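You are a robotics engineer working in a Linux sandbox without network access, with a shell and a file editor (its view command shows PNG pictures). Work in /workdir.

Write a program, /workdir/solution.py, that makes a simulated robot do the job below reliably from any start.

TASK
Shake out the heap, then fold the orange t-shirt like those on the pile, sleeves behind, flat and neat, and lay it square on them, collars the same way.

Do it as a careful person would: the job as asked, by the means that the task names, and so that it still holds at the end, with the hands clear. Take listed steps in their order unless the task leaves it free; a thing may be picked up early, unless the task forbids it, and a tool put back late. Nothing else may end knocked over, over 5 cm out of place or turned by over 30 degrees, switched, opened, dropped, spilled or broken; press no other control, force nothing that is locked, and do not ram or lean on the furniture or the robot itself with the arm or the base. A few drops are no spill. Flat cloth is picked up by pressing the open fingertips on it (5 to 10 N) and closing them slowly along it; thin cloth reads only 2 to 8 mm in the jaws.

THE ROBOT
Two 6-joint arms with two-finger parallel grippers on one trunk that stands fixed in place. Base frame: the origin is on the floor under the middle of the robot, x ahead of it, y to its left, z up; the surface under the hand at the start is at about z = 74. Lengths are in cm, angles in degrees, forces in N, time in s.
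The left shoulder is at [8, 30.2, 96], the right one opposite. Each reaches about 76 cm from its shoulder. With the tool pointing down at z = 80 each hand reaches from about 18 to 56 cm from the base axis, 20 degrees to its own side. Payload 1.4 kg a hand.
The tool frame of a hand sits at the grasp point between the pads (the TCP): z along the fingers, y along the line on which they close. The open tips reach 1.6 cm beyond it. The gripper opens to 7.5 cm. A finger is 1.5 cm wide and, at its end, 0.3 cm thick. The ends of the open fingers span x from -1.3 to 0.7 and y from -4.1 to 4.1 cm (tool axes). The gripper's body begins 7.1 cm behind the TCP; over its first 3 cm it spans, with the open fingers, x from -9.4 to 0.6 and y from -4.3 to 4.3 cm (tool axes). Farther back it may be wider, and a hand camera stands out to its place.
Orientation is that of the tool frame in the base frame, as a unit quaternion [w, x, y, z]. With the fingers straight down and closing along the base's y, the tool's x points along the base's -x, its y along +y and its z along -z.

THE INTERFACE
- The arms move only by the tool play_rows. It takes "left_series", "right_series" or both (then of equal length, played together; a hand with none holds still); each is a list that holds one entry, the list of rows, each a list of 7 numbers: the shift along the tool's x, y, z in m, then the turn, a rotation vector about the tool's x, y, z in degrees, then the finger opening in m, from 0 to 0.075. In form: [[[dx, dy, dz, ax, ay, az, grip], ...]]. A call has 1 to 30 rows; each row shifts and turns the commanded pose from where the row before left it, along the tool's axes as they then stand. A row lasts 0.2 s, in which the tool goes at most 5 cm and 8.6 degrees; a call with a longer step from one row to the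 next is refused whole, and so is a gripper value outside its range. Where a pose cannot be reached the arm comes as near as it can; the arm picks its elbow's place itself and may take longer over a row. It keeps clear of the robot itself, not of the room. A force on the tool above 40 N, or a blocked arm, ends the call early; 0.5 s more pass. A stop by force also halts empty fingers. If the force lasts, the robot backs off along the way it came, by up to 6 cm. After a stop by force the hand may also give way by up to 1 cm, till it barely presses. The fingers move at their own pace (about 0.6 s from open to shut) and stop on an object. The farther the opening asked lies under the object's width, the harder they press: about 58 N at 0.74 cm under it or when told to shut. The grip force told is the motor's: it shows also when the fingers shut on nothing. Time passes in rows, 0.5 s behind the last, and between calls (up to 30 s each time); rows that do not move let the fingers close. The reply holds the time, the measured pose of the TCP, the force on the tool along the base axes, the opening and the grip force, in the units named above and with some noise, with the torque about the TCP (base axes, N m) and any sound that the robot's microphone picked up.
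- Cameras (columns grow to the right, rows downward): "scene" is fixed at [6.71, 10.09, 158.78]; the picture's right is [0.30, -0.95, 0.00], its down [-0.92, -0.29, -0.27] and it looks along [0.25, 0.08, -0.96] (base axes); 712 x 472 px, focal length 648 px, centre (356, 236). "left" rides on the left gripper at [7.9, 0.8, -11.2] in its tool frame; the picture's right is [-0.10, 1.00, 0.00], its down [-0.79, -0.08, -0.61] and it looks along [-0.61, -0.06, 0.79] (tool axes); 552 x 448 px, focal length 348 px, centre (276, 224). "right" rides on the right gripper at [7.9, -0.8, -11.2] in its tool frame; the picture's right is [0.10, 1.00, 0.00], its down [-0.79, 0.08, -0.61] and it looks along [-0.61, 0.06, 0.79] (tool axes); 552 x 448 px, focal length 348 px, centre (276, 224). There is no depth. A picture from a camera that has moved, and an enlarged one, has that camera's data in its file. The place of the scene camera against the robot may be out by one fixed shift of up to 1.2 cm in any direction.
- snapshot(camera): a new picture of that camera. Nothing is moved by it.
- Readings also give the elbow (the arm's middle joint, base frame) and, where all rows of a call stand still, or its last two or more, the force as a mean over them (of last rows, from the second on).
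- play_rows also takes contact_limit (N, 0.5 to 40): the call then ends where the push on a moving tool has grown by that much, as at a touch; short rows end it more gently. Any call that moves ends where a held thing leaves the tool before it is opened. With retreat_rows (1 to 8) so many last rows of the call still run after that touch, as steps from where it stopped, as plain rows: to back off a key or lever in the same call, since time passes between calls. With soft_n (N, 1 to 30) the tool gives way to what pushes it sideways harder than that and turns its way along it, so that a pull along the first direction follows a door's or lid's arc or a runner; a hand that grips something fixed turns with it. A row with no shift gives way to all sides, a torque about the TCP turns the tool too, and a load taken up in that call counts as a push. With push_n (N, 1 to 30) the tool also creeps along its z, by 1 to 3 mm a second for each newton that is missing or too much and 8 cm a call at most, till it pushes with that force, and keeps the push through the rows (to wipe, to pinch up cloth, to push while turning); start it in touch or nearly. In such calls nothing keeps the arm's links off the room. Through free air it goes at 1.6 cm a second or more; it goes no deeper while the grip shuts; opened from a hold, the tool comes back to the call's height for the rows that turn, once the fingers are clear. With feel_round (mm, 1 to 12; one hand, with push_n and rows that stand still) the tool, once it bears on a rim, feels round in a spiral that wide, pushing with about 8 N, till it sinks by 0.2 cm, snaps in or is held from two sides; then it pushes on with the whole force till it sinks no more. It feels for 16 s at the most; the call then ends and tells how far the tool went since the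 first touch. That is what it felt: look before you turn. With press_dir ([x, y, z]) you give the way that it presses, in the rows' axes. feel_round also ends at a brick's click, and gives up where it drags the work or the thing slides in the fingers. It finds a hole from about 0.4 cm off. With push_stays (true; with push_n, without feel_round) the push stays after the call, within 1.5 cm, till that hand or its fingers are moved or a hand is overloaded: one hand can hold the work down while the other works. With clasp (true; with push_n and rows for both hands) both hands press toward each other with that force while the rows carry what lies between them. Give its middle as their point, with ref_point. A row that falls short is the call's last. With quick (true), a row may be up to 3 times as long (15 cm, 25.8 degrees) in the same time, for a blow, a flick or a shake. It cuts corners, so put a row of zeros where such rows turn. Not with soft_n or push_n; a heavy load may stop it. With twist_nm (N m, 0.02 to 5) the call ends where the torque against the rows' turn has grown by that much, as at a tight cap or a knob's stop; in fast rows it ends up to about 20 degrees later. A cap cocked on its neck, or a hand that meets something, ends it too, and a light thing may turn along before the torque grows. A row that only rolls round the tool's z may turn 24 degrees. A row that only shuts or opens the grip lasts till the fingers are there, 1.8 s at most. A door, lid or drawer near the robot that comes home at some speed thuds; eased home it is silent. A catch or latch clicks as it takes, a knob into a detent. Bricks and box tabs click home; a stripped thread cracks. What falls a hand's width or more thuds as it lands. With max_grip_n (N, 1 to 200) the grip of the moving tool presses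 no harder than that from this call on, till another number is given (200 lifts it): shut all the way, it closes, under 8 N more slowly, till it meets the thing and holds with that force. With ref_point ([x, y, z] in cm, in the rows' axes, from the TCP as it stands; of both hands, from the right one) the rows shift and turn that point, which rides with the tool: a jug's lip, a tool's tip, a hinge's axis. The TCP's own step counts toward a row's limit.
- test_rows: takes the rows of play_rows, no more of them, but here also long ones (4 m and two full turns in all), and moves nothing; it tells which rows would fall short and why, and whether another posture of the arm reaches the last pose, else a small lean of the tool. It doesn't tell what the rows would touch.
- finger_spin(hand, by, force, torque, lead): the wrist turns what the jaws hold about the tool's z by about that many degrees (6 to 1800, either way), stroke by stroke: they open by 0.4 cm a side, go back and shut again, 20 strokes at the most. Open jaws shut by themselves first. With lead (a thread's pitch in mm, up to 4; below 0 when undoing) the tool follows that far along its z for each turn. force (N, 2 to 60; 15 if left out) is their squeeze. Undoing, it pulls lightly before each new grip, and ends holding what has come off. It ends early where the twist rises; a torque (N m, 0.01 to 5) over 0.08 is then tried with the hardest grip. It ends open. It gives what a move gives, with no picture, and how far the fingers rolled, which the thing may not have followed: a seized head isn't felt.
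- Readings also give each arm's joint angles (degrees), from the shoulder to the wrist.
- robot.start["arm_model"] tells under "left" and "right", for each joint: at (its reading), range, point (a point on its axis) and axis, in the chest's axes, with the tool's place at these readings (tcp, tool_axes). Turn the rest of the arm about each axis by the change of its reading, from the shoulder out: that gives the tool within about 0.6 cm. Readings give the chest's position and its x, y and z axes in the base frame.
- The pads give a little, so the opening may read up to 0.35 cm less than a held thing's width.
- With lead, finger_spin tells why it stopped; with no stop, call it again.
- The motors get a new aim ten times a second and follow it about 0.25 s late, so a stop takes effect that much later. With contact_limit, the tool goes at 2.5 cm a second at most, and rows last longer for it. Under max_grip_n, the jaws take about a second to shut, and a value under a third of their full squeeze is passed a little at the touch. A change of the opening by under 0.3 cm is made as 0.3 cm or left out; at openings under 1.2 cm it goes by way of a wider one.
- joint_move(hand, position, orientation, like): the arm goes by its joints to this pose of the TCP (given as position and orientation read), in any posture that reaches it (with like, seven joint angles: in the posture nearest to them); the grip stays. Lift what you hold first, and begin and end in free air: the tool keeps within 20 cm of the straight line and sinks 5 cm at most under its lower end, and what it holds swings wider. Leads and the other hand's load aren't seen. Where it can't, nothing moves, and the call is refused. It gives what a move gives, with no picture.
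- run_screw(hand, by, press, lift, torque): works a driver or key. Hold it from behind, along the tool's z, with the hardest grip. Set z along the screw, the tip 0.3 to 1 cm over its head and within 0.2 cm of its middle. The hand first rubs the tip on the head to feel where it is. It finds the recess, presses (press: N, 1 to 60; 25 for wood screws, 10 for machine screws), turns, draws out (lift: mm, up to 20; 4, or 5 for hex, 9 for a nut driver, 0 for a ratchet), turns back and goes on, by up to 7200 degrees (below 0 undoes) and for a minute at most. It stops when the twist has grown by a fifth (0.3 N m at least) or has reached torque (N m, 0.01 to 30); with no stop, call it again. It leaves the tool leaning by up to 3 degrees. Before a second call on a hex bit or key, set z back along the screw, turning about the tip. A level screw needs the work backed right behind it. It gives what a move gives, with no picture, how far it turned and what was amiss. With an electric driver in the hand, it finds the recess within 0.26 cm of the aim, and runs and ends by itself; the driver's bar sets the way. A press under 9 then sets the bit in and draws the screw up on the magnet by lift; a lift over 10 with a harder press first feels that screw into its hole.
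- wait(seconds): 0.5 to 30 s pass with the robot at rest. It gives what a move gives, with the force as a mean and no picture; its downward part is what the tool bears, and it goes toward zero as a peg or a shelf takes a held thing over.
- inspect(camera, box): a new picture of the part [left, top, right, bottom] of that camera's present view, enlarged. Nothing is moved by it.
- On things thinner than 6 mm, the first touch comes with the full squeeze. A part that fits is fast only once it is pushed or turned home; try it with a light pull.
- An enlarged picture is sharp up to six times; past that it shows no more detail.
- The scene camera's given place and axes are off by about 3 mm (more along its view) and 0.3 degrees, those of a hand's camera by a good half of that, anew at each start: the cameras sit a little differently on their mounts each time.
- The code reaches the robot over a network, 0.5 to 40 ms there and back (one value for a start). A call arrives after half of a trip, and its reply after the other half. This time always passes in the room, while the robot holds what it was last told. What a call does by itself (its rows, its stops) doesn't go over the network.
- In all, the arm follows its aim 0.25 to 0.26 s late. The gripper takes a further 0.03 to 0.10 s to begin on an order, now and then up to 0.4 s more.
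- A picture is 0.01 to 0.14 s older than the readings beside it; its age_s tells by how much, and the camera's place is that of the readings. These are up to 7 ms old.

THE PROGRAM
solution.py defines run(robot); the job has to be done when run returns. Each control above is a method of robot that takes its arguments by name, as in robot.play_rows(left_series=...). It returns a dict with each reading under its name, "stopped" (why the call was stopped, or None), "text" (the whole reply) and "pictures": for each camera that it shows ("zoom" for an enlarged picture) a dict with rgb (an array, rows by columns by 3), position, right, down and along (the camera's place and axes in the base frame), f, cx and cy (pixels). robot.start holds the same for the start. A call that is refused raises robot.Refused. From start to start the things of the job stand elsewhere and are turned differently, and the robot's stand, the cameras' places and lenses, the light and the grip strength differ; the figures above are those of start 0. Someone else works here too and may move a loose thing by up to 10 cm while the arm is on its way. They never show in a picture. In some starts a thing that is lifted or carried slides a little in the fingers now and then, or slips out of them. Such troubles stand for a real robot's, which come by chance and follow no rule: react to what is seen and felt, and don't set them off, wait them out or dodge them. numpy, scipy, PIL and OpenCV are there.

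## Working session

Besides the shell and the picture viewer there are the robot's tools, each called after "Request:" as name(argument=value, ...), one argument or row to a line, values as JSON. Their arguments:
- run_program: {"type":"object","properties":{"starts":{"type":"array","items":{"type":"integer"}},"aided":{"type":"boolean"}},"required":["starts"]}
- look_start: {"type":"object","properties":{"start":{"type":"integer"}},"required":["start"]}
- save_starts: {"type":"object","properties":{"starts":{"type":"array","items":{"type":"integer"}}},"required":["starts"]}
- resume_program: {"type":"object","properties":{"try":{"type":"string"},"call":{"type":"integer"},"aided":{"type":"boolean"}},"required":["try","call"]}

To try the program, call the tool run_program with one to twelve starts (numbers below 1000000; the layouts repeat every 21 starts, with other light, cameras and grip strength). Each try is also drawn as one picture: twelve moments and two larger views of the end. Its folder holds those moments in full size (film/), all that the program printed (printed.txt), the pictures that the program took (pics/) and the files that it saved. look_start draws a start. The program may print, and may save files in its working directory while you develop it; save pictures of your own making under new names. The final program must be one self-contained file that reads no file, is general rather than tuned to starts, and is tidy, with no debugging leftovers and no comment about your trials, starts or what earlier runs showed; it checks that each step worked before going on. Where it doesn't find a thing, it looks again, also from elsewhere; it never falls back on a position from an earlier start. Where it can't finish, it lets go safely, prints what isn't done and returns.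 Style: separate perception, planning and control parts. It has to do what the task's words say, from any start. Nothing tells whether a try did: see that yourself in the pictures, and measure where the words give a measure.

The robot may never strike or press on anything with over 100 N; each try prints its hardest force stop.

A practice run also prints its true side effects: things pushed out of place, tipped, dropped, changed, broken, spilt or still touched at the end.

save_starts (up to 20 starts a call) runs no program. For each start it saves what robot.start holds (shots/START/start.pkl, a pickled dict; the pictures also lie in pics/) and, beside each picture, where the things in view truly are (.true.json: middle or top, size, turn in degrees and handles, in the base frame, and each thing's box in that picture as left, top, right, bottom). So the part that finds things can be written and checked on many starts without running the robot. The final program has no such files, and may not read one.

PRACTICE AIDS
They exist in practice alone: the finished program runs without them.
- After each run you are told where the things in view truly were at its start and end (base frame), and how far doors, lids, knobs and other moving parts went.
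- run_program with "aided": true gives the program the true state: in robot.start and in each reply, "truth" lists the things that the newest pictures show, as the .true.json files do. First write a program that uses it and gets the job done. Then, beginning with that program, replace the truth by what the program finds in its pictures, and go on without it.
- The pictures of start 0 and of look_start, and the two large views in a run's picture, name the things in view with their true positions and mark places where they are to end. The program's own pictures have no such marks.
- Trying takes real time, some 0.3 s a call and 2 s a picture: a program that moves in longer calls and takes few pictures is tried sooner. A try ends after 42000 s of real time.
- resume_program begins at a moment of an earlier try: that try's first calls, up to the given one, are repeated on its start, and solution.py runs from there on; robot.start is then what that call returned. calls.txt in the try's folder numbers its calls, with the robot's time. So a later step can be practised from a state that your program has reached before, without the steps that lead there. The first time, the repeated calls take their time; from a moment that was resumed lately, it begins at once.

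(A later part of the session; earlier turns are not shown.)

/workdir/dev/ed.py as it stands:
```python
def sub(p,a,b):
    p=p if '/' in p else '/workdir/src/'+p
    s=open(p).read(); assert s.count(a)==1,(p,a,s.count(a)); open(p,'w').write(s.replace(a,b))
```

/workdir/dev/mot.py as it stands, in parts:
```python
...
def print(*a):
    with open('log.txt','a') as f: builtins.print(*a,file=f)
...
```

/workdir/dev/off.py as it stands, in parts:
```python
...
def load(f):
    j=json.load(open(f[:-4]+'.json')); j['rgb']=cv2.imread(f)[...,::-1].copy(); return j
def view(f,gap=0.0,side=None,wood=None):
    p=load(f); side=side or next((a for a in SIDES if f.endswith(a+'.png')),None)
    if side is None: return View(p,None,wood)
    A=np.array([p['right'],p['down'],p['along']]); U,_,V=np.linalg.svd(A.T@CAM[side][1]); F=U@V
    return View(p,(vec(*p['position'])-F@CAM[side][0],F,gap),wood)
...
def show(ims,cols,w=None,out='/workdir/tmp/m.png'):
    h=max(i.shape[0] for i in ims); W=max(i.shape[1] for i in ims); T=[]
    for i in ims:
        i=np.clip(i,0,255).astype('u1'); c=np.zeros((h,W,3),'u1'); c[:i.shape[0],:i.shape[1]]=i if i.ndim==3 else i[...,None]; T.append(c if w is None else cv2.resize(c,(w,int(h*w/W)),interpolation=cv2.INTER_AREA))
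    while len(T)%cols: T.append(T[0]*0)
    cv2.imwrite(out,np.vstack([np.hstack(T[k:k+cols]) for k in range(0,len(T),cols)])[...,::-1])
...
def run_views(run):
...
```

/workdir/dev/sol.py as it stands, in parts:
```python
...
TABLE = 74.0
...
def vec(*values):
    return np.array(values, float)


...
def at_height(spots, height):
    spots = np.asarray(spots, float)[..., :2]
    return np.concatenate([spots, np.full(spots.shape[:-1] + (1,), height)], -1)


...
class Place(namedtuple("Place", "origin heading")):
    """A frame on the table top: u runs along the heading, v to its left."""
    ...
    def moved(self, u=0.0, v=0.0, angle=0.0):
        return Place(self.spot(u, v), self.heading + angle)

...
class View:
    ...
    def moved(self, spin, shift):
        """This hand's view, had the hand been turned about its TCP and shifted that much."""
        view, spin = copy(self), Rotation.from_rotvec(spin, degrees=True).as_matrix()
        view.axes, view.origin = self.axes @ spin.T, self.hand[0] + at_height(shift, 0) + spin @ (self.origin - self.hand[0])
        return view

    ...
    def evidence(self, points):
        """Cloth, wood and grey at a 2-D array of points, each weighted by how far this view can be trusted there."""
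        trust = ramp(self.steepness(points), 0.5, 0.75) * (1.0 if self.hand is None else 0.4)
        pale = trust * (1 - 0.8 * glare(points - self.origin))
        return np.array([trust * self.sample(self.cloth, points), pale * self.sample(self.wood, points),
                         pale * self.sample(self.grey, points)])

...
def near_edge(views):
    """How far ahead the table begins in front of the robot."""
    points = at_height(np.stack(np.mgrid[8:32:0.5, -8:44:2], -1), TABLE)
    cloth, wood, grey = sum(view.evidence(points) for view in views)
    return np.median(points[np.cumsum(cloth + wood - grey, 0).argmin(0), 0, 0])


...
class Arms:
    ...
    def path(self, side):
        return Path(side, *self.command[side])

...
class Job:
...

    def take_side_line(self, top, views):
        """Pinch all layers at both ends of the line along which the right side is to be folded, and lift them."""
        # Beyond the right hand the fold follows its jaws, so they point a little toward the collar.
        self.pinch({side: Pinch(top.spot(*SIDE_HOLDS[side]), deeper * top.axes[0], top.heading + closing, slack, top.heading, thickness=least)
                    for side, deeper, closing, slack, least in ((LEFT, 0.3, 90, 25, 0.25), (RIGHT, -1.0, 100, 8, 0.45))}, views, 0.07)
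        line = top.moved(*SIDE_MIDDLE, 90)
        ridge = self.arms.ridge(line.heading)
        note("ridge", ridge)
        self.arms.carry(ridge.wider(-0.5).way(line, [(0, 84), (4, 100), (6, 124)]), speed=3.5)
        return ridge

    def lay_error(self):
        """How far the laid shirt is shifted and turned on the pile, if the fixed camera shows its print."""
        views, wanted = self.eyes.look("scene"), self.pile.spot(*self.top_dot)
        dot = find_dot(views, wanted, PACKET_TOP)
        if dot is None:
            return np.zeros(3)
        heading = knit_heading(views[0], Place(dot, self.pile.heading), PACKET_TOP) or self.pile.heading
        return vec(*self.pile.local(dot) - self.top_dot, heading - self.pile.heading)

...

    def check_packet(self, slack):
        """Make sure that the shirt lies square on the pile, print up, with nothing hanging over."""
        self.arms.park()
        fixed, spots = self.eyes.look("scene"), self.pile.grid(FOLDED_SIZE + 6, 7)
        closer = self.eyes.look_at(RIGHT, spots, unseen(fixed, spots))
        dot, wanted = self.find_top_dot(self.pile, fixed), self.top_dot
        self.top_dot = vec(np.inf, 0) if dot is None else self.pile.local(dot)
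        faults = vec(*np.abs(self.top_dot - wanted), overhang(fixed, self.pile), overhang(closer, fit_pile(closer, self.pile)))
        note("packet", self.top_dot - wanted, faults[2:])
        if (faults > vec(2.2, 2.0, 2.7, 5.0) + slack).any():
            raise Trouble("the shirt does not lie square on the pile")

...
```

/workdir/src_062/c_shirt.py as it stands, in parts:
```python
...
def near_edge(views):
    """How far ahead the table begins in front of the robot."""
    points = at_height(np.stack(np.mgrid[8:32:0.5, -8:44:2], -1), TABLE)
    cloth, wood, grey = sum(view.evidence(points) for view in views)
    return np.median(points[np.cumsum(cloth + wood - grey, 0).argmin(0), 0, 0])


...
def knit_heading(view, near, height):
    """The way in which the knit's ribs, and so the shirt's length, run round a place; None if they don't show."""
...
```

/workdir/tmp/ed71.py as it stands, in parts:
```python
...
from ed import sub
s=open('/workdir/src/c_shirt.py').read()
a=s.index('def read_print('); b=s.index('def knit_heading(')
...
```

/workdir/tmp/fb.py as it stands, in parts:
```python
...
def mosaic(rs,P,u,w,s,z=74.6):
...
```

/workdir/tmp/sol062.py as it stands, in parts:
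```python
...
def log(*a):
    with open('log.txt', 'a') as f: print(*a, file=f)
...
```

View /workdir/tmp/m.png

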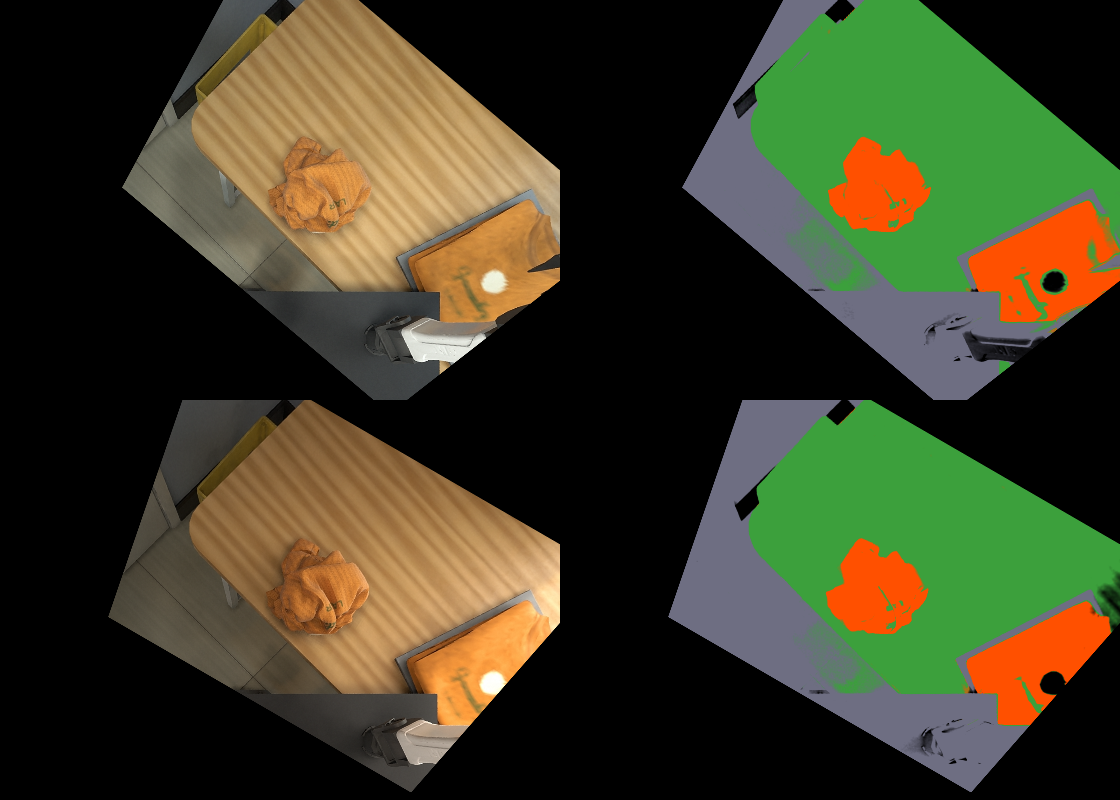

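```bash
cd /workdir; cat > tmp/e181.py <<'E'
import sys; sys.path.insert(0,'/workdir/dev')
from off import *
from multiprocessing import Pool
def new(views):
    points = at_height(np.stack(np.mgrid[8:48:0.5, -4:36:2], -1), TABLE)
    cloth, wood, grey = sum(view.evidence(points) for view in views)
    e=points[np.cumsum(cloth + wood - grey - 0.02, 0).argmin(0), 0, 0]
    return np.median(e), np.percentile(e,[20,80])
def one(d):
    F=sorted(glob.glob(d+'/pics/*scene.png'))
    if len(F)<2: return None
    v=view(F[1]); s=int(d.split('start')[1])
    return s%21,s,near_edge([v]),new([v])
cv2.setNumThreads(1)
with Pool(6) as p:
    for r in sorted(filter(None,p.map(one,sorted(glob.glob('/workdir/runs/0[56]*_start*')))),key=lambda r:r[:2]): print(*r)
E
nproc; python3 tmp/e181.py 2>&1 | tail -80; grep -n "self.edge" src/*.py | cut -c1-220
```

```text
2
0 126 20.0 (np.float64(20.0), array([19.9, 20. ]))
0 147 20.0 (np.float64(19.75), array([19.5, 20. ]))
0 168 19.5 (np.float64(19.5), array([19. , 19.5]))
1 127 18.0 (np.float64(18.0), array([18., 18.]))
1 148 18.5 (np.float64(18.5), array([18.4, 18.5]))
1 169 19.0 (np.float64(19.0), array([17., 19.]))
2 128 19.5 (np.float64(19.5), array([19. , 19.5]))
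2 149 19.0 (np.float64(19.0), array([18.9, 19. ]))
2 170 19.0 (np.float64(19.0), array([18.7, 19. ]))
3 129 19.0 (np.float64(19.0), array([18., 19.]))
3 150 19.5 (np.float64(19.5), array([11.5, 19.5]))
3 171 19.75 (np.float64(19.5), array([18.9, 20. ]))
4 130 19.0 (np.float64(19.0), array([18., 19.]))
4 151 19.0 (np.float64(19.0), array([19., 19.]))
4 172 19.5 (np.float64(19.5), array([19.4, 19.5]))
5 131 16.0 (np.float64(16.0), array([16. , 16.6]))
5 152 15.5 (np.float64(15.5), array([15.5, 16. ]))
5 173 15.5 (np.float64(15.5), array([15. , 15.6]))
6 132 19.5 (np.float64(19.5), array([19.4, 19.5]))
6 153 20.0 (np.float64(20.0), array([20., 20.]))
6 174 20.0 (np.float64(20.0), array([20. , 25.9]))
7 133 16.5 (np.float64(16.5), array([16.5, 16.5]))
7 154 17.5 (np.float64(17.5), array([17.5, 17.5]))
8 113 14.0 (np.float64(14.0), array([14., 14.]))
8 134 16.5 (np.float64(16.5), array([16.5, 17. ]))
8 155 16.0 (np.float64(16.0), array([16. , 16.5]))
9 114 19.5 (np.float64(19.5), array([19.5, 19.5]))
9 135 19.5 (np.float64(19.0), array([19. , 19.5]))
9 156 20.0 (np.float64(20.0), array([20., 20.]))
10 115 23.5 (np.float64(23.5), array([23.5, 23.5]))
10 136 24.0 (np.float64(24.0), array([17., 24.]))
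10 157 24.0 (np.float64(24.0), array([24., 24.]))
11 116 19.0 (np.float64(19.0), array([16.5, 19. ]))
11 137 19.5 (np.float64(19.5), array([19.1, 19.5]))
11 158 19.0 (np.float64(19.0), array([19., 19.]))
12 159 31.5 (np.float64(47.5), array([44.6, 47.5]))
12 180 8.0 (np.float64(47.5), array([45.5, 47.5]))
13 118 19.0 (np.float64(19.5), array([19.3, 20.4]))
13 139 20.0 (np.float64(20.0), array([19.5, 20. ]))
13 160 20.5 (np.float64(20.5), array([20.5, 20.5]))
14 119 15.5 (np.float64(15.75), array([15.5, 16. ]))
14 140 15.5 (np.float64(15.5), array([15.5, 15.6]))
14 161 18.0 (np.float64(18.0), array([18., 18.]))
15 120 19.5 (np.float64(19.5), array([19.5, 20. ]))
15 141 19.5 (np.float64(19.5), array([19.5, 19.5]))
15 162 18.5 (np.float64(18.5), array([17.7, 18.5]))
16 121 18.5 (np.float64(18.0), array([16.5, 19.5]))
16 142 18.5 (np.float64(18.5), array([18.5, 18.5]))
16 163 19.0 (np.float64(18.0), array([16.9, 19.5]))
17 122 16.0 (np.float64(16.0), array([16. , 16.5]))
17 143 17.5 (np.float64(17.5), array([17.5, 18.1]))
17 164 17.0 (np.float64(17.0), array([17., 18.]))
18 123 16.5 (np.float64(16.5), array([16.5, 16.5]))
18 144 17.5 (np.float64(17.5), array([17.5, 17.5]))
18 165 17.0 (np.float64(17.0), array([17., 17.]))
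19 124 19.5 (np.float64(19.5), array([18.5, 19.5]))
19 145 20.0 (np.float64(20.0), array([19.8, 20. ]))
19 166 19.5 (np.float64(19.5), array([19.4, 19.5]))
20 125 19.5 (np.float64(19.5), array([17.5, 20. ]))
20 146 18.5 (np.float64(18.5), array([18.3, 18.5]))
20 167 20.0 (np.float64(20.0), array([20., 20.]))
src/f_task.py:30:        self.pile = self.home = self.edge = None
src/f_task.py:38:        rim = rim[(place.outside(rim, size) < 0) & (rim[:, 0] > self.edge + 2.5) & (rim[:, 1] < TABLE_LEFT)
src/f_task.py:45:        views, spots = self.eyes.look("scene"), np.clip(place.grid(size, 10), (self.edge + 1, -np.inf), (np.inf, TABLE_LEFT))
src/f_task.py:69:            pinches = {side: pinch._replace(spot=np.maximum(pinch.spot, (self.edge + 1.5, -np.inf))) for side, pinch in pinches.items()}
src/f_task.py:113:        self.edge = near_edge(self.eyes.look("scene"))
src/f_task.py:114:        if self.edge > FARTHEST_EDGE:
src/f_task.py:188:        costs = {side: np.maximum(radius_of(side, outline.rim) - 48, 0) + 2 * np.maximum(self.edge + 11 - outline.rim[:, 0], 0)
src/f_task.py:211:        taker, trail = OTHER[holder], Place(vec(max(35, self.edge + 13), 8), 78 * SIGN[holder])
src/f_task.py:233:        place, ridge = Place(vec(max(31, self.edge + 9), middle), 0.0), ridge.wider(-0.8)
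src/f_task.py:318:        place, hem = Place(vec(0, MIDDLE), 0.0), max(24, self.edge + 1)
```

```bash
cd /workdir; cat > tmp/ed73.py <<'E'
import sys; sys.path.insert(0,'/workdir/dev')
from ed import sub
sub('c_shirt.py','np.mgrid[8:32:0.5, -8:44:2]','np.mgrid[8:48:0.5, -4:36:2]')
sub('c_shirt.py','np.cumsum(cloth + wood - grey, 0)','np.cumsum(cloth + wood - grey - 0.02, 0)')
E
cat dev/ed.py; python3 tmp/ed73.py; python3 build.py; cat dev/sheet.py | head -40
cat > tmp/sp1.py <<'E'
import sys,re; sys.path.insert(0,'/workdir/dev'); sys.path.insert(0,'/workdir/tmp')
from fb import *
from multiprocessing import Pool
def one(d):
    run=d.split('/')[-1]; out=[]
    try: R=run_views(run)
    except Exception as e: return out
    L=open(d+'/log.txt').read().split('\n')
    ev=[]
    for l in L:
        m=re.match(r'   spread \((\S+),(\S+),(\S+)\) (\S+) (.*)',l)
        if m: ev.append(dict(body=Place(vec(float(m[1]),float(m[2])),float(m[3])),w=m[4],dot=None if m[5]=='None' else vec(*map(float,m[5].strip('[] ').split())),half=None))
        m=re.match(r'   half \((\S+),(\S+),(\S+)\) (.*)',l)
        if m and ev and ev[-1]['half'] is None: ev[-1]['half']=(float(m[3]),*map(float,m[4].split()))
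    ks=[k for k,r in enumerate(R) if 'survey<spread' in r['who'] and r['camera']=='scene' and not r['zoom']]
    if len(ks)!=len(ev): return [(run,'mismatch',len(ks),len(ev))]
    for k,e in zip(ks,ev):
        if e['half'] is None: continue
        v=R[k]['load'](); b=e['body']
        hs=[knit_heading(v,b.moved(u),74.4) for u in (15,30,42)]
        b2=[R[k]]; j=k+1
        while j<len(R) and 'spread' in R[j]['who'] and 'survey' in R[j]['who']: b2.append(R[j]); j+=1
        im=mosaic(b2,Place(vec(22,16),0.),(-3,72),(-37,37),4.5)
        out.append((run,R[k]['call'],b.heading,e['w'],e['dot'],[None if h is None else round(h-b.heading,1) for h in hs],e['half'],im))
    return out
cv2.setNumThreads(1)
with Pool(2) as p: A=sum(p.map(one,sorted(glob.glob('/workdir/runs/059_*')+glob.glob('/workdir/runs/06[012]_*'))),[])
pickle.dump(A,open('/workdir/tmp/sp1.pkl','wb'))
for a in A:
    if len(a)==4: print(a); continue
    h=a[6]; print(a[0][-3:],a[1],'h %.1f'%a[2],'w',a[3],'dot',a[4],'knit',a[5],'| dh %.1f u %.1f v %.1f len-u %.1f'%(h[4]-h[0],h[5],h[6],h[1]-h[5]))
E
time python3 tmp/sp1.py 2>&1 | sed 's/np.float64//g'
```

```text
def sub(p,a,b):
    p=p if '/' in p else '/workdir/src/'+p
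    s=open(p).read(); assert s.count(a)==1,(p,a,s.count(a)); open(p,'w').write(s.replace(a,b))
"python3 dev/sheet.py WHO RUN... : top views of the scene pictures taken in WHO"
from off import *
def ortho(v,z=74.6,x=(12,95),y=(-30,62),s=3.3):
    P=at_height(np.stack(np.meshgrid(np.arange(x[1],x[0],-1/s),np.arange(y[1],y[0],-1/s),indexing='ij'),-1),z)
    im=np.ascontiguousarray(v.sample(v.rgb,P).clip(0,255).astype('u1'))
    return im,(lambda p:(int(round((y[1]-p[1])*s)),int(round((x[1]-p[0])*s))))
def shirt_truth(r): return next((t for t in r['truth'] or [] if t['name']=='orange t-shirt'),None)
def groups(run,who):
    R=run_views(run); out=[]
    for k,r in enumerate(R):
        if r['camera']=='scene' and not r['zoom'] and any(w in r['who'] for w in who.split(',')):
            out.append([r]+([R[k+1]] if k+1<len(R) and R[k+1]['zoom'] else []))
    return out
def pile_of(r): return Place(*r['state']['job']['pile'][1:])
if __name__=='__main__':
    ims=[]
    for run in sys.argv[2:]:
        for g in groups(run,sys.argv[1]):
            V=[r['load']() for r in g]; im,px=ortho(V[0]); t=shirt_truth(g[0])
            try:
                o=Outline(V,pile_of(g[0]))
                for p in o.rim[::3]: cv2.circle(im,px(p),0,(0,255,255),-1)
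            except Trouble: pass
            if t:
                for k,c in enumerate(t['own_corners']+[t['neck']]):
                    q=V[0].through(vec(*c)[None],74.6)[0]; cv2.circle(im,px(q),3,[(0,0,255),(0,160,255),(0,160,0),(0,255,0),(255,255,255)][k],-1)
            cv2.putText(im,run.split('start')[1]+' #%d'%g[0]['call'],(4,14),0,.5,(255,255,255),1); ims.append(im)
    show(ims,min(6,len(ims)))
def loc(r,P,z,u=(-8,42),w=(-32,32),s=9):
    v=r['load'](); raw=load(r['file'])['rgb']
    G=np.stack(np.meshgrid(np.arange(u[1],u[0],-1/s),np.arange(w[1],w[0],-1/s),indexing='ij'),-1)
    im=np.ascontiguousarray(v.sample(np.float32(raw),at_height(P.origin+G@P.axes,z)).clip(0,255).astype('u1'))
    return im,(lambda a,b:(int(round((w[1]-b)*s)),int(round((u[1]-a)*s))))
def on_pile(r,P=None,s=9,z=79.8):
    P=P or pile_of(r); im,px=loc(r,P,z,(-25,25),(-22,22),s)
    cv2.rectangle(im,px(18.6,14.3),px(-18.6,-14.3),(0,255,255),1); return im
126 166 h 1.3 w 47.43 dot [47.4  0.7] knit [(0.0), (0.0), None] | dh 3.0 u 15.2 v 1.7 len-u 21.3
127 127 h 1.4 w 46.93 dot [47.2  0.2] knit [(-0.5), (0.0), (-0.5)] | dh 1.5 u 17.4 v 0.2 len-u 21.0
128 214 h 1.9 w 46.94 dot [46.7 -0.4] knit [(-1.5), (-0.5), (0.0)] | dh -2.0 u 15.6 v 0.3 len-u 20.0
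129 108 h 1.4 w 46.94 dot [47.1 -0.2] knit [(-0.5), (-1.0), (-0.5)] | dh 0.5 u 14.9 v 0.9 len-u 20.3
130 161 h 0.9 w 46.66 dot [47.2 -0.2] knit [(-0.5), (-0.5), (0.0)] | dh -0.1 u 16.0 v -0.1 len-u 20.4
131 140 h -0.1 w 46.4 dot [47.7 -3.5] knit [(0.0), (2.0), (2.5)] | dh 6.5 u 18.1 v 0.5 len-u 17.6
133 137 h 0.9 w 47.17 dot [47.1  0. ] knit [(-1.5), (-1.0), (-0.5)] | dh 1.0 u 16.6 v 1.9 len-u 20.8
134 139 h 0.9 w 46.17 dot [45.8 -0.9] knit [(-2.0), (-1.5), None] | dh 2.0 u 16.9 v 0.5 len-u 21.2
135 129 h 1.6 w 46.93 dot [47.3  1.6] knit [(-1.5), (-1.0), None] | dh -1.4 u 15.7 v 0.3 len-u 20.5
136 86 h 0.3 w 46.9 dot [46.7 -0. ] knit [(1.0), (2.0), (0.5)] | dh 0.5 u 16.1 v 1.4 len-u 21.0
139 73 h 2.6 w 46.99 dot [51.2  0.4] knit [(1.5), (1.0), (0.5)] | dh -1.5 u 16.1 v -0.9 len-u 20.6
140 157 h 2.9 w 46.99 dot [46.3 -0.4] knit [(-0.5), (-0.5), (-0.5)] | dh 0.5 u 17.1 v 1.0 len-u 20.3
141 239 h 0.7 w 46.16 dot [49.3  0.4] knit [(0.0), (0.5), (0.0)] | dh -1.5 u 17.0 v 0.0 len-u 20.1
142 166 h 0.6 w 44.41 dot [47.2 -1.3] knit [(-1.0), (-1.5), (-2.5)] | dh -3.0 u 18.1 v -1.9 len-u 17.8
142 443 h 5.0 w 45.1 dot [45.8  1. ] knit [(-0.5), (0.5), (1.0)] | dh 1.0 u 17.7 v -0.1 len-u 20.4
143 164 h 2.2 w 46.71 dot [43.1 -0.7] knit [(-1.5), (-1.0), (-1.0)] | dh -1.0 u 15.6 v 0.4 len-u 19.2
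144 160 h -0.3 w 45.15 dot [47.3 -0.8] knit [(-1.5), (-1.5), (-1.0)] | dh -2.5 u 16.9 v -0.5 len-u 20.6
145 68 h 0.6 w 47.41 dot [47.7  0.2] knit [(-1.5), (0.5), (1.5)] | dh 3.0 u 17.1 v 1.1 len-u 20.9
146 140 h 2.9 w 46.75 dot [45.1 -0.9] knit [(-1.5), (-1.5), (-2.0)] | dh -3.0 u 17.9 v -1.4 len-u 20.2
147 136 h -1.8 w 47.2 dot [47.2 -0.1] knit [(0.0), (0.5), (0.0)] | dh 1.5 u 16.8 v 1.6 len-u 20.6
147 358 h -1.6 w 46.44 dot [45.2  0.2] knit [(1.0), (2.5), (1.0)] | dh 2.5 u 16.6 v 1.9 len-u 21.0
148 136 h 0.9 w 47.41 dot [47.2 -0.2] knit [(-1.0), (0.0), (0.0)] | dh 2.5 u 18.1 v 0.4 len-u 20.7
149 132 h -0.0 w 47.65 dot [47.8 -0.5] knit [(-0.5), (0.0), (-0.5)] | dh 0.5 u 17.8 v 0.3 len-u 20.7
149 442 h 8.6 w 47.28 dot [44.7  0.1] knit [(-0.5), (-0.5), (-0.5)] | dh 2.0 u 16.5 v 1.8 len-u 21.5
150 327 h -0.4 w 46.66 dot [48.7 -1.7] knit [(-2.0), (-2.5), None] | dh 3.5 u 16.2 v 3.9 len-u 22.8
151 134 h -1.9 w 48.21 dot [48.7  0.2] knit [(1.0), (1.0), (1.0)] | dh 1.0 u 16.3 v -0.4 len-u 20.6
152 125 h 0.3 w 46.9 dot [46.1 -0.8] knit [(-2.5), (-0.5), (-1.5)] | dh 1.1 u 17.7 v -0.5 len-u 20.4
153 69 h 1.6 w 45.41 dot [50.3 -0.1] knit [(-1.5), (-2.0), (-2.5)] | dh -1.5 u 14.8 v -0.3 len-u 20.7
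154 150 h -1.5 w 46.42 dot [47.3 -0.4] knit [(-1.0), (-1.0), (-1.0)] | dh 0.0 u 17.7 v -0.4 len-u 20.3
155 138 h -0.3 w 45.4 dot [47.3 -2.7] knit [(-3.0), (-2.0), None] | dh 0.0 u 17.7 v -1.3 len-u 20.7
156 211 h 1.2 w 47.17 dot [46.3 -0.2] knit [(0.0), (0.5), (0.0)] | dh -1.5 u 16.5 v -0.1 len-u 20.7
157 415 h 1.1 w 46.17 dot [47.9 -0.3] knit [(-0.5), (-1.5), (-3.0)] | dh 1.0 u 16.9 v 0.8 len-u 20.9
158 135 h 1.1 w 46.42 dot [47.1 -0.8] knit [(-1.0), (0.0), (0.0)] | dh 2.5 u 18.1 v 0.5 len-u 20.3
160 108 h 2.1 w 46.68 dot [46.  1.] knit [(-2.0), (1.5), (2.0)] | dh -0.5 u 15.1 v 0.1 len-u 20.6
161 139 h -3.5 w 45.28 dot [45.3  0.5] knit [(-1.0), (-1.0), (0.0)] | dh 2.0 u 16.7 v 1.3 len-u 20.9
162 133 h 0.5 w 45.65 dot [46.6 -0.4] knit [(-4.0), (-1.5), (-2.0)] | dh -4.5 u 18.8 v -1.8 len-u 18.7
163 142 h 5.9 w 46.94 dot [46.2 -0.4] knit [(-0.5), (-1.5), None] | dh 1.5 u 16.3 v 0.2 len-u 21.0
164 146 h 0.8 w 46.91 dot [47.2 -0.7] knit [(-1.5), (-0.5), (0.0)] | dh -0.0 u 16.1 v 0.7 len-u 20.7
165 165 h 3.1 w 45.76 dot [45.1 -1.8] knit [(-3.5), (-3.0), None] | dh -2.0 u 16.5 v 0.1 len-u 20.1
166 69 h 1.6 w 46.42 dot [47.3 -0.5] knit [(-1.5), (-2.0), (-2.5)] | dh -2.0 u 16.9 v -1.1 len-u 20.3
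167 140 h 4.3 w 45.84 dot [46.6 -1.5] knit [(0.0), (-0.5), (-1.5)] | dh 3.0 u 17.8 v 1.5 len-u 20.6
167 215 h -0.3 w 46.9 dot [47.3 -0.3] knit [(0.0), (0.5), (0.0)] | dh 0.5 u 17.8 v 1.8 len-u 20.8
167 278 h 1.4 w 47.43 dot [46.7  0.1] knit [(-1.0), (0.5), (1.5)] | dh 2.5 u 16.9 v 1.5 len-u 20.5
167 421 h 4.0 w 46.81 dot [45.7  0.1] knit [(-1.0), (-0.5), (0.0)] | dh 1.5 u 17.4 v 2.3 len-u 20.5
167 559 h 3.2 w 47.27 dot [47.3 -0.5] knit [(1.0), (0.0), (-0.5)] | dh -1.5 u 17.8 v 0.9 len-u 20.2
168 168 h -0.6 w 46.66 dot [47.7  0.2] knit [(1.0), (1.0), (1.0)] | dh 1.0 u 17.6 v 0.9 len-u 20.6
169 142 h -0.1 w 46.4 dot [46.7  0. ] knit [(0.0), (1.0), (1.0)] | dh 3.0 u 17.1 v 1.1 len-u 20.6
170 184 h -1.7 w 47.44 dot [47.3  0.3] knit [(1.5), (1.0), (1.0)] | dh 1.5 u 17.6 v 0.0 len-u 20.6
171 75 h -0.2 w 46.4 dot [47.2 -0.4] knit [(0.5), (1.0), (1.5)] | dh -1.0 u 13.0 v 0.8 len-u 22.0
171 161 h -5.8 w 45.69 dot [49.3 -1.3] knit [(0.0), (1.0), (1.5)] | dh 4.0 u 16.4 v 1.8 len-u 21.7
172 145 h 0.4 w 46.91 dot [46.6 -0. ] knit [(-0.5), (0.0), (-1.0)] | dh -1.5 u 16.7 v 0.1 len-u 20.4
173 210 h 0.1 w 48.15 dot [46.   2.6] knit [(1.5), (3.5), (6.5)] | dh 4.5 u 17.4 v 2.8 len-u 20.5
173 427 h -3.0 w 49.49 dot [47.1  2.4] knit [(4.5), (5.0), (4.5)] | dh 5.5 u 17.0 v 3.4 len-u 21.0
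173 611 h -4.4 w 50.06 dot [47.   3.5] knit [(5.5), (6.0), (7.0)] | dh 8.5 u 16.2 v 2.9 len-u 21.0
173 677 h -4.0 w 50.32 dot [46.9  3.6] knit [(5.5), (7.0), (8.0)] | dh 7.5 u 16.2 v 3.8 len-u 21.0
173 742 h -3.7 w 50.02 dot [47.   3.4] knit [(3.5), (5.0), (5.5)] | dh 6.0 u 17.3 v 3.1 len-u 21.1
174 57 h 6.0 w 46.47 dot [45.5  0.2] knit [(-3.0), (-3.0), (-2.0)] | dh -0.5 u 16.1 v 0.8 len-u 20.3
174 321 h 0.8 w 45.17 dot [46.7 -0. ] knit [(0.5), (0.0), (1.5)] | dh 6.0 u 17.1 v 1.8 len-u 20.4
real	0m5.628s
user	0m9.679s
sys	0m0.373s
```

```bash
cd /workdir; cat > tmp/sp2.py <<'E'
import sys; sys.path.insert(0,'/workdir/dev')
from off import *
A=pickle.load(open('/workdir/tmp/sp1.pkl','rb')); ims=[]
for a in A:
    s=int(a[0][-3:])
    if s in (131,142,150,154,155,162,164,166,168,169,171,172) or (s==173 and a[1]<500) or (s==167 and a[1]>500):
        im=a[7].copy(); cv2.putText(im,'%d #%d'%(s,a[1]),(4,14),0,.5,(255,255,255),1); ims.append(im)
show(ims,6)
E
python3 tmp/sp2.py
```

```text
(no output)
```

View /workdir/tmp/m.png

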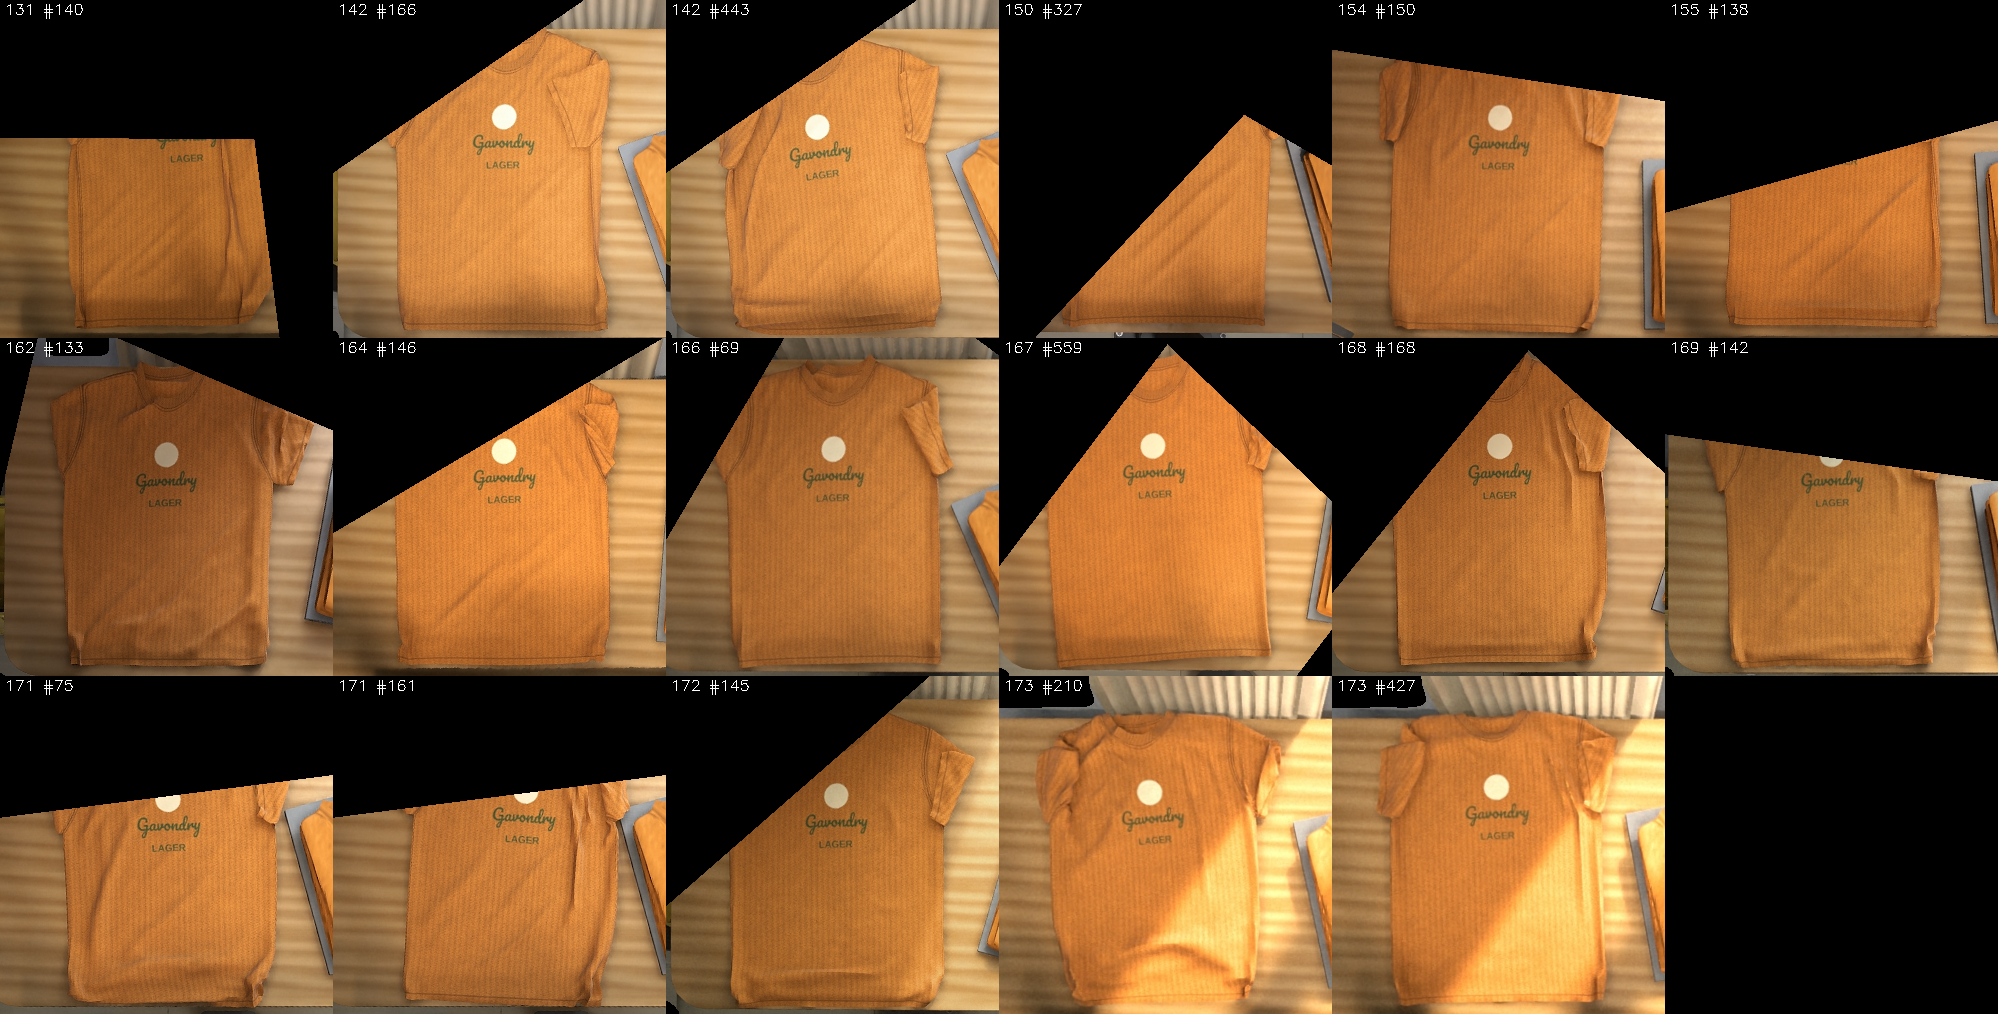

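```bash
cd /workdir; cat > tmp/sp3.py <<'E'
import sys; sys.path.insert(0,'/workdir/dev')
from off import *
ims=[]
for s in sys.argv[1:]:
    R=run_views(s)
    ks=[k for k,r in enumerate(R) if ('take_side_line' in r['who'] or 'lay_error' in r['who'] or 'check_packet' in r['who']) and not r['zoom']]
    print(s,[(R[k]['call'],R[k]['camera'],R[k]['who'][:30]) for k in ks])
    row=[]
    for k in ks:
        r=R[k]
        if r['camera']=='left': continue
        im=cv2.resize(load(r['file'])['rgb'],(500,370),interpolation=cv2.INTER_AREA); cv2.putText(im,'%s #%d'%(s[-3:],r['call']),(4,14),0,.5,(255,255,255),1); row.append(im)
    ims+=(row+[row[0]*0]*4)[:4]
show(ims,4)
E
python3 tmp/sp3.py 062_start169 062_start171 062_start168 062_start166; grep -n -A45 "half (34.4,36.6,-40.2)" runs/062_start169/log.txt | cut -c1-230
```

```text
062_start169 [(188, 'left', 'pinch<take_side_line<lay_on_pi'), (189, 'right', 'pinch<take_side_line<lay_on_pi'), (196, 'scene', 'look<lay_error<lay_on_pile'), (206, 'scene', 'look<check_packet<fold'), (208, 'right', 'look<look_at<check_packet')]
062_start171 [(209, 'left', 'pinch<take_side_line<lay_on_pi'), (210, 'right', 'pinch<take_side_line<lay_on_pi'), (217, 'scene', 'look<lay_error<lay_on_pile'), (223, 'scene', 'look<lay_error<lay_on_pile'), (234, 'scene', 'look<check_packet<fold'), (237, 'right', 'look<look_at<check_packet')]
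062_start168 [(211, 'left', 'pinch<take_side_line<lay_on_pi'), (212, 'right', 'pinch<take_side_line<lay_on_pi'), (219, 'scene', 'look<lay_error<lay_on_pile'), (229, 'scene', 'look<check_packet<fold'), (231, 'right', 'look<look_at<check_packet')]
062_start166 [(105, 'left', 'pinch<take_side_line<lay_on_pi'), (106, 'right', 'pinch<take_side_line<lay_on_pi'), (113, 'scene', 'look<lay_error<lay_on_pile'), (123, 'scene', 'look<check_packet<fold'), (125, 'right', 'look<look_at<check_packet')]
280:   half (34.4,36.6,-40.2) 37.69 -24.58 23.18 -37.69 17.1 1.08
281-   sleeve out [-23.7 -24.9 -26.  -27.1 -25.9]
282-#187 [travel<hover<pinch] 5s t=307.1 | l [26.5 25.6 77.6] e[-0.6  0.7 -0. ] 2d F[0 2 1] g7.01 | r [46.6 10.6 78.1] e[-0.2  0.1  0.9] 1d F[0 1 2] g7.04
283-#188 see left
284-   hover l [27.2 24.8] c52 yaw -59 lean 8 shift [-0.3  0.6]
285-#189 see right
286-   hover r [47.7 10.3] c62 yaw -11 lean 38 shift [ 1.9 -0.2]
287-#190 [press_and_close<pinch<take_side_line] 81s t=312.3 | l [28.1 25.3 76. ] e[2.9 0.2 0.8] 7d F[3 0 7] g0.46 | r [45.3 11.8 75.7] e[3.1 3.4 4.8] 11d F[4 6 9] g0.48
288-   ridge Ridge(half=np.float64(11.18748771493273), twists=(np.float64(-112.31560684871518), np.float64(-71.18208454467853)))
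289-WARN clearance carry<take_side_line<lay_on_pile 1.8
290-#191 [carry<take_side_line<lay_on_pile] 72s t=316.7 | l [ 31.1  29.  122.3] e[-0.2 -0.1 -1.2] 3d F[-1  0 -5] g0.45 | r [ 48.6  15.1 119.6] e[ 0.   0.4 -3.2] 5d F[4 5 2] g0.42
291-#192 [carry<lay_on_pile<fold] 39s t=319.5 | l [ 32.5  -6.1 125.9] e[-0.2  0.9 -0.2] 3d F[2 0 2] g0.43 | r [ 52.8 -16.4 126.3] e[-0.6  0.4  0.3] 1d F[-7  1 -8] g0.42
292-#193 [carry<lay_on_pile<fold] 38s t=322.0 | l [ 26.8 -20.  124.5] e[ 1.4  1.1 -0.3] 3d F[ 2  2 -2] g0.43 | r [ 47.9 -30.5 124.7] e[-1.3  1.6 -0.5] 5d F[-6  4 -4] g0.41
293-#194 [carry<lay_on_pile<fold] 104s t=328.7 | l [32.8 -9.5 98.2] e[ 1.  -0.3  1.2] 3d F[ 2 -2  1] g0.43 | r [ 54.1 -18.9  94.8] e[-1.4  0.7 -2. ] 6d F[6 1 2] g0.41
294-#195 [carry<lay_on_pile<fold] 52s t=331.2 | l [ 27.1 -24.   83.8] e[ 1.8 -0.3  1.8] 4d F[1 1 2] g0.43 | r [ 48.5 -33.4  82.5] e[-0.9  1.   0.5] 3d F[-8  4  2] g0.41
295-#196 see scene
296-   dot 1.01 [ 45.9 -19.6  81.9]
297-   knit -19.42 3.55
298-   laid [ 1.2 -0.3  0. ]
299-#197 [let_go<lay_on_pile<fold] 28s t=332.7 | l [ 25.1 -22.2  87.1] e[ 0.2  0.4 -2.3] 1d F[ 0  0 -1] g3.04 | r [ 48.5 -34.   88.5] e[ 0.3  0.3 -0.8] 1d F[0 1 0] g3.01
300-#198 [travel<park<pat_down] 16s t=335.8 | l [18.7 53.1 99.7] e[ 0.5  0.2 -0.3] 1d F[2 4 2] g4.54
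301-#199 [travel<pat<pat_down] 1s t=337.3 | r [ 48.8 -32.   85.6] e[-0.4  0.3  0.7] 1d F[0 1 1] g5.01
302-#200 [pat<pat_down<fold] 29s t=339.5 | r [ 49.6 -32.1  87.5] e[ 0.4  0.3 -1.4] 1d F[ 2  1 -2] g5.01
303-#201 [travel<pat<pat_down] 5s t=341.2 | r [ 27.4 -23.9  85.3] e[-0.4 -0.1  0.4] 1d F[ 1 -1  1] g5.01
304-#202 [pat<pat_down<fold] 37s t=343.4 | r [ 28.2 -23.8  88.2] e[ 0.5  0.1 -0.7] 1d F[ 0 -1 -2] g5.01
305-#203 [travel<pat<pat_down] 3s t=345.1 | r [34.5 -4.1 85.6] e[-0.6  0.1  0.7] 1d F[0 1 2] g5.01
306-#204 [pat<pat_down<fold] 32s t=347.2 | r [35.  -3.8 88.2] e[-0.   0.4 -0.7] 1d F[-1  0 -1] g5.01
307-#205 [travel<park<check_packet] 5s t=349.4 | r [ 18.4 -53.9  99.4] e[ 0.2 -0.9 -0.6] 3d F[ 2 -4  2] g4.51
308-#206 see scene
309-#207 [travel<look_at<check_packet] 2s t=352.0 | r [ 46.7 -40.2 103.6] e[0.  0.3 0.6] 3d F[-6  1 -3] g0.0
310-#208 see right
311-#209 see right(zoom)
312-   dot 0.97 [ 45.7 -19.6  81.9]
313-   packet [1.1 0. ] [0.4 0.7]
314-#210 [let_go<put_down<tidy_up] 2s t=353.7 | l [ 17.6  52.1 107.2] e[-0.   0.2 -0.1] 1d F[ 1 -2 -2] g4.54 | r [ 45.5 -40.1 109.8] e[ 0.   0.  -0.2] 1d F[ 0  0 -2] g3.0
315-#211 [travel<park<put_down] 2s t=356.3 | l [ 18.1  53.1 100.7] e[-0.1  0.1  0.7] 1d F[0 1 2] g4.54 | r [ 18.  -53.2  99.8] e[-0.2 -0.2 -0.2] 3d F[ 2 -5  2] g4.49
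316-#212 see scene
317-#213 [travel<look_at<fit_pile] 3s t=359.1 | r [ 47.6 -31.4 109.2] e[-0.4  0.   0.2] 3d F[-5  0 -5] g0.0
318-#214 see right
319-#215 see right(zoom)
320-   pile (46.3,-19.6,-18.9) 0.78
321-   dot 0.97 [ 46.1 -19.7  81.9]
322-   top dot [-0.3  0. ]
323-   push [-15.   15.5   0.   -1.   21. ] (45.4,-33.0,9.9) 0.07
324-   push cost 6.92
325-#216 [travel<_feel_table<push_pile] 4s t=362.5 | r [37.9  4.3 80.5] e[-0.8 -0.1  0.8] 1d F[ 1 -1  0] g0.0
```

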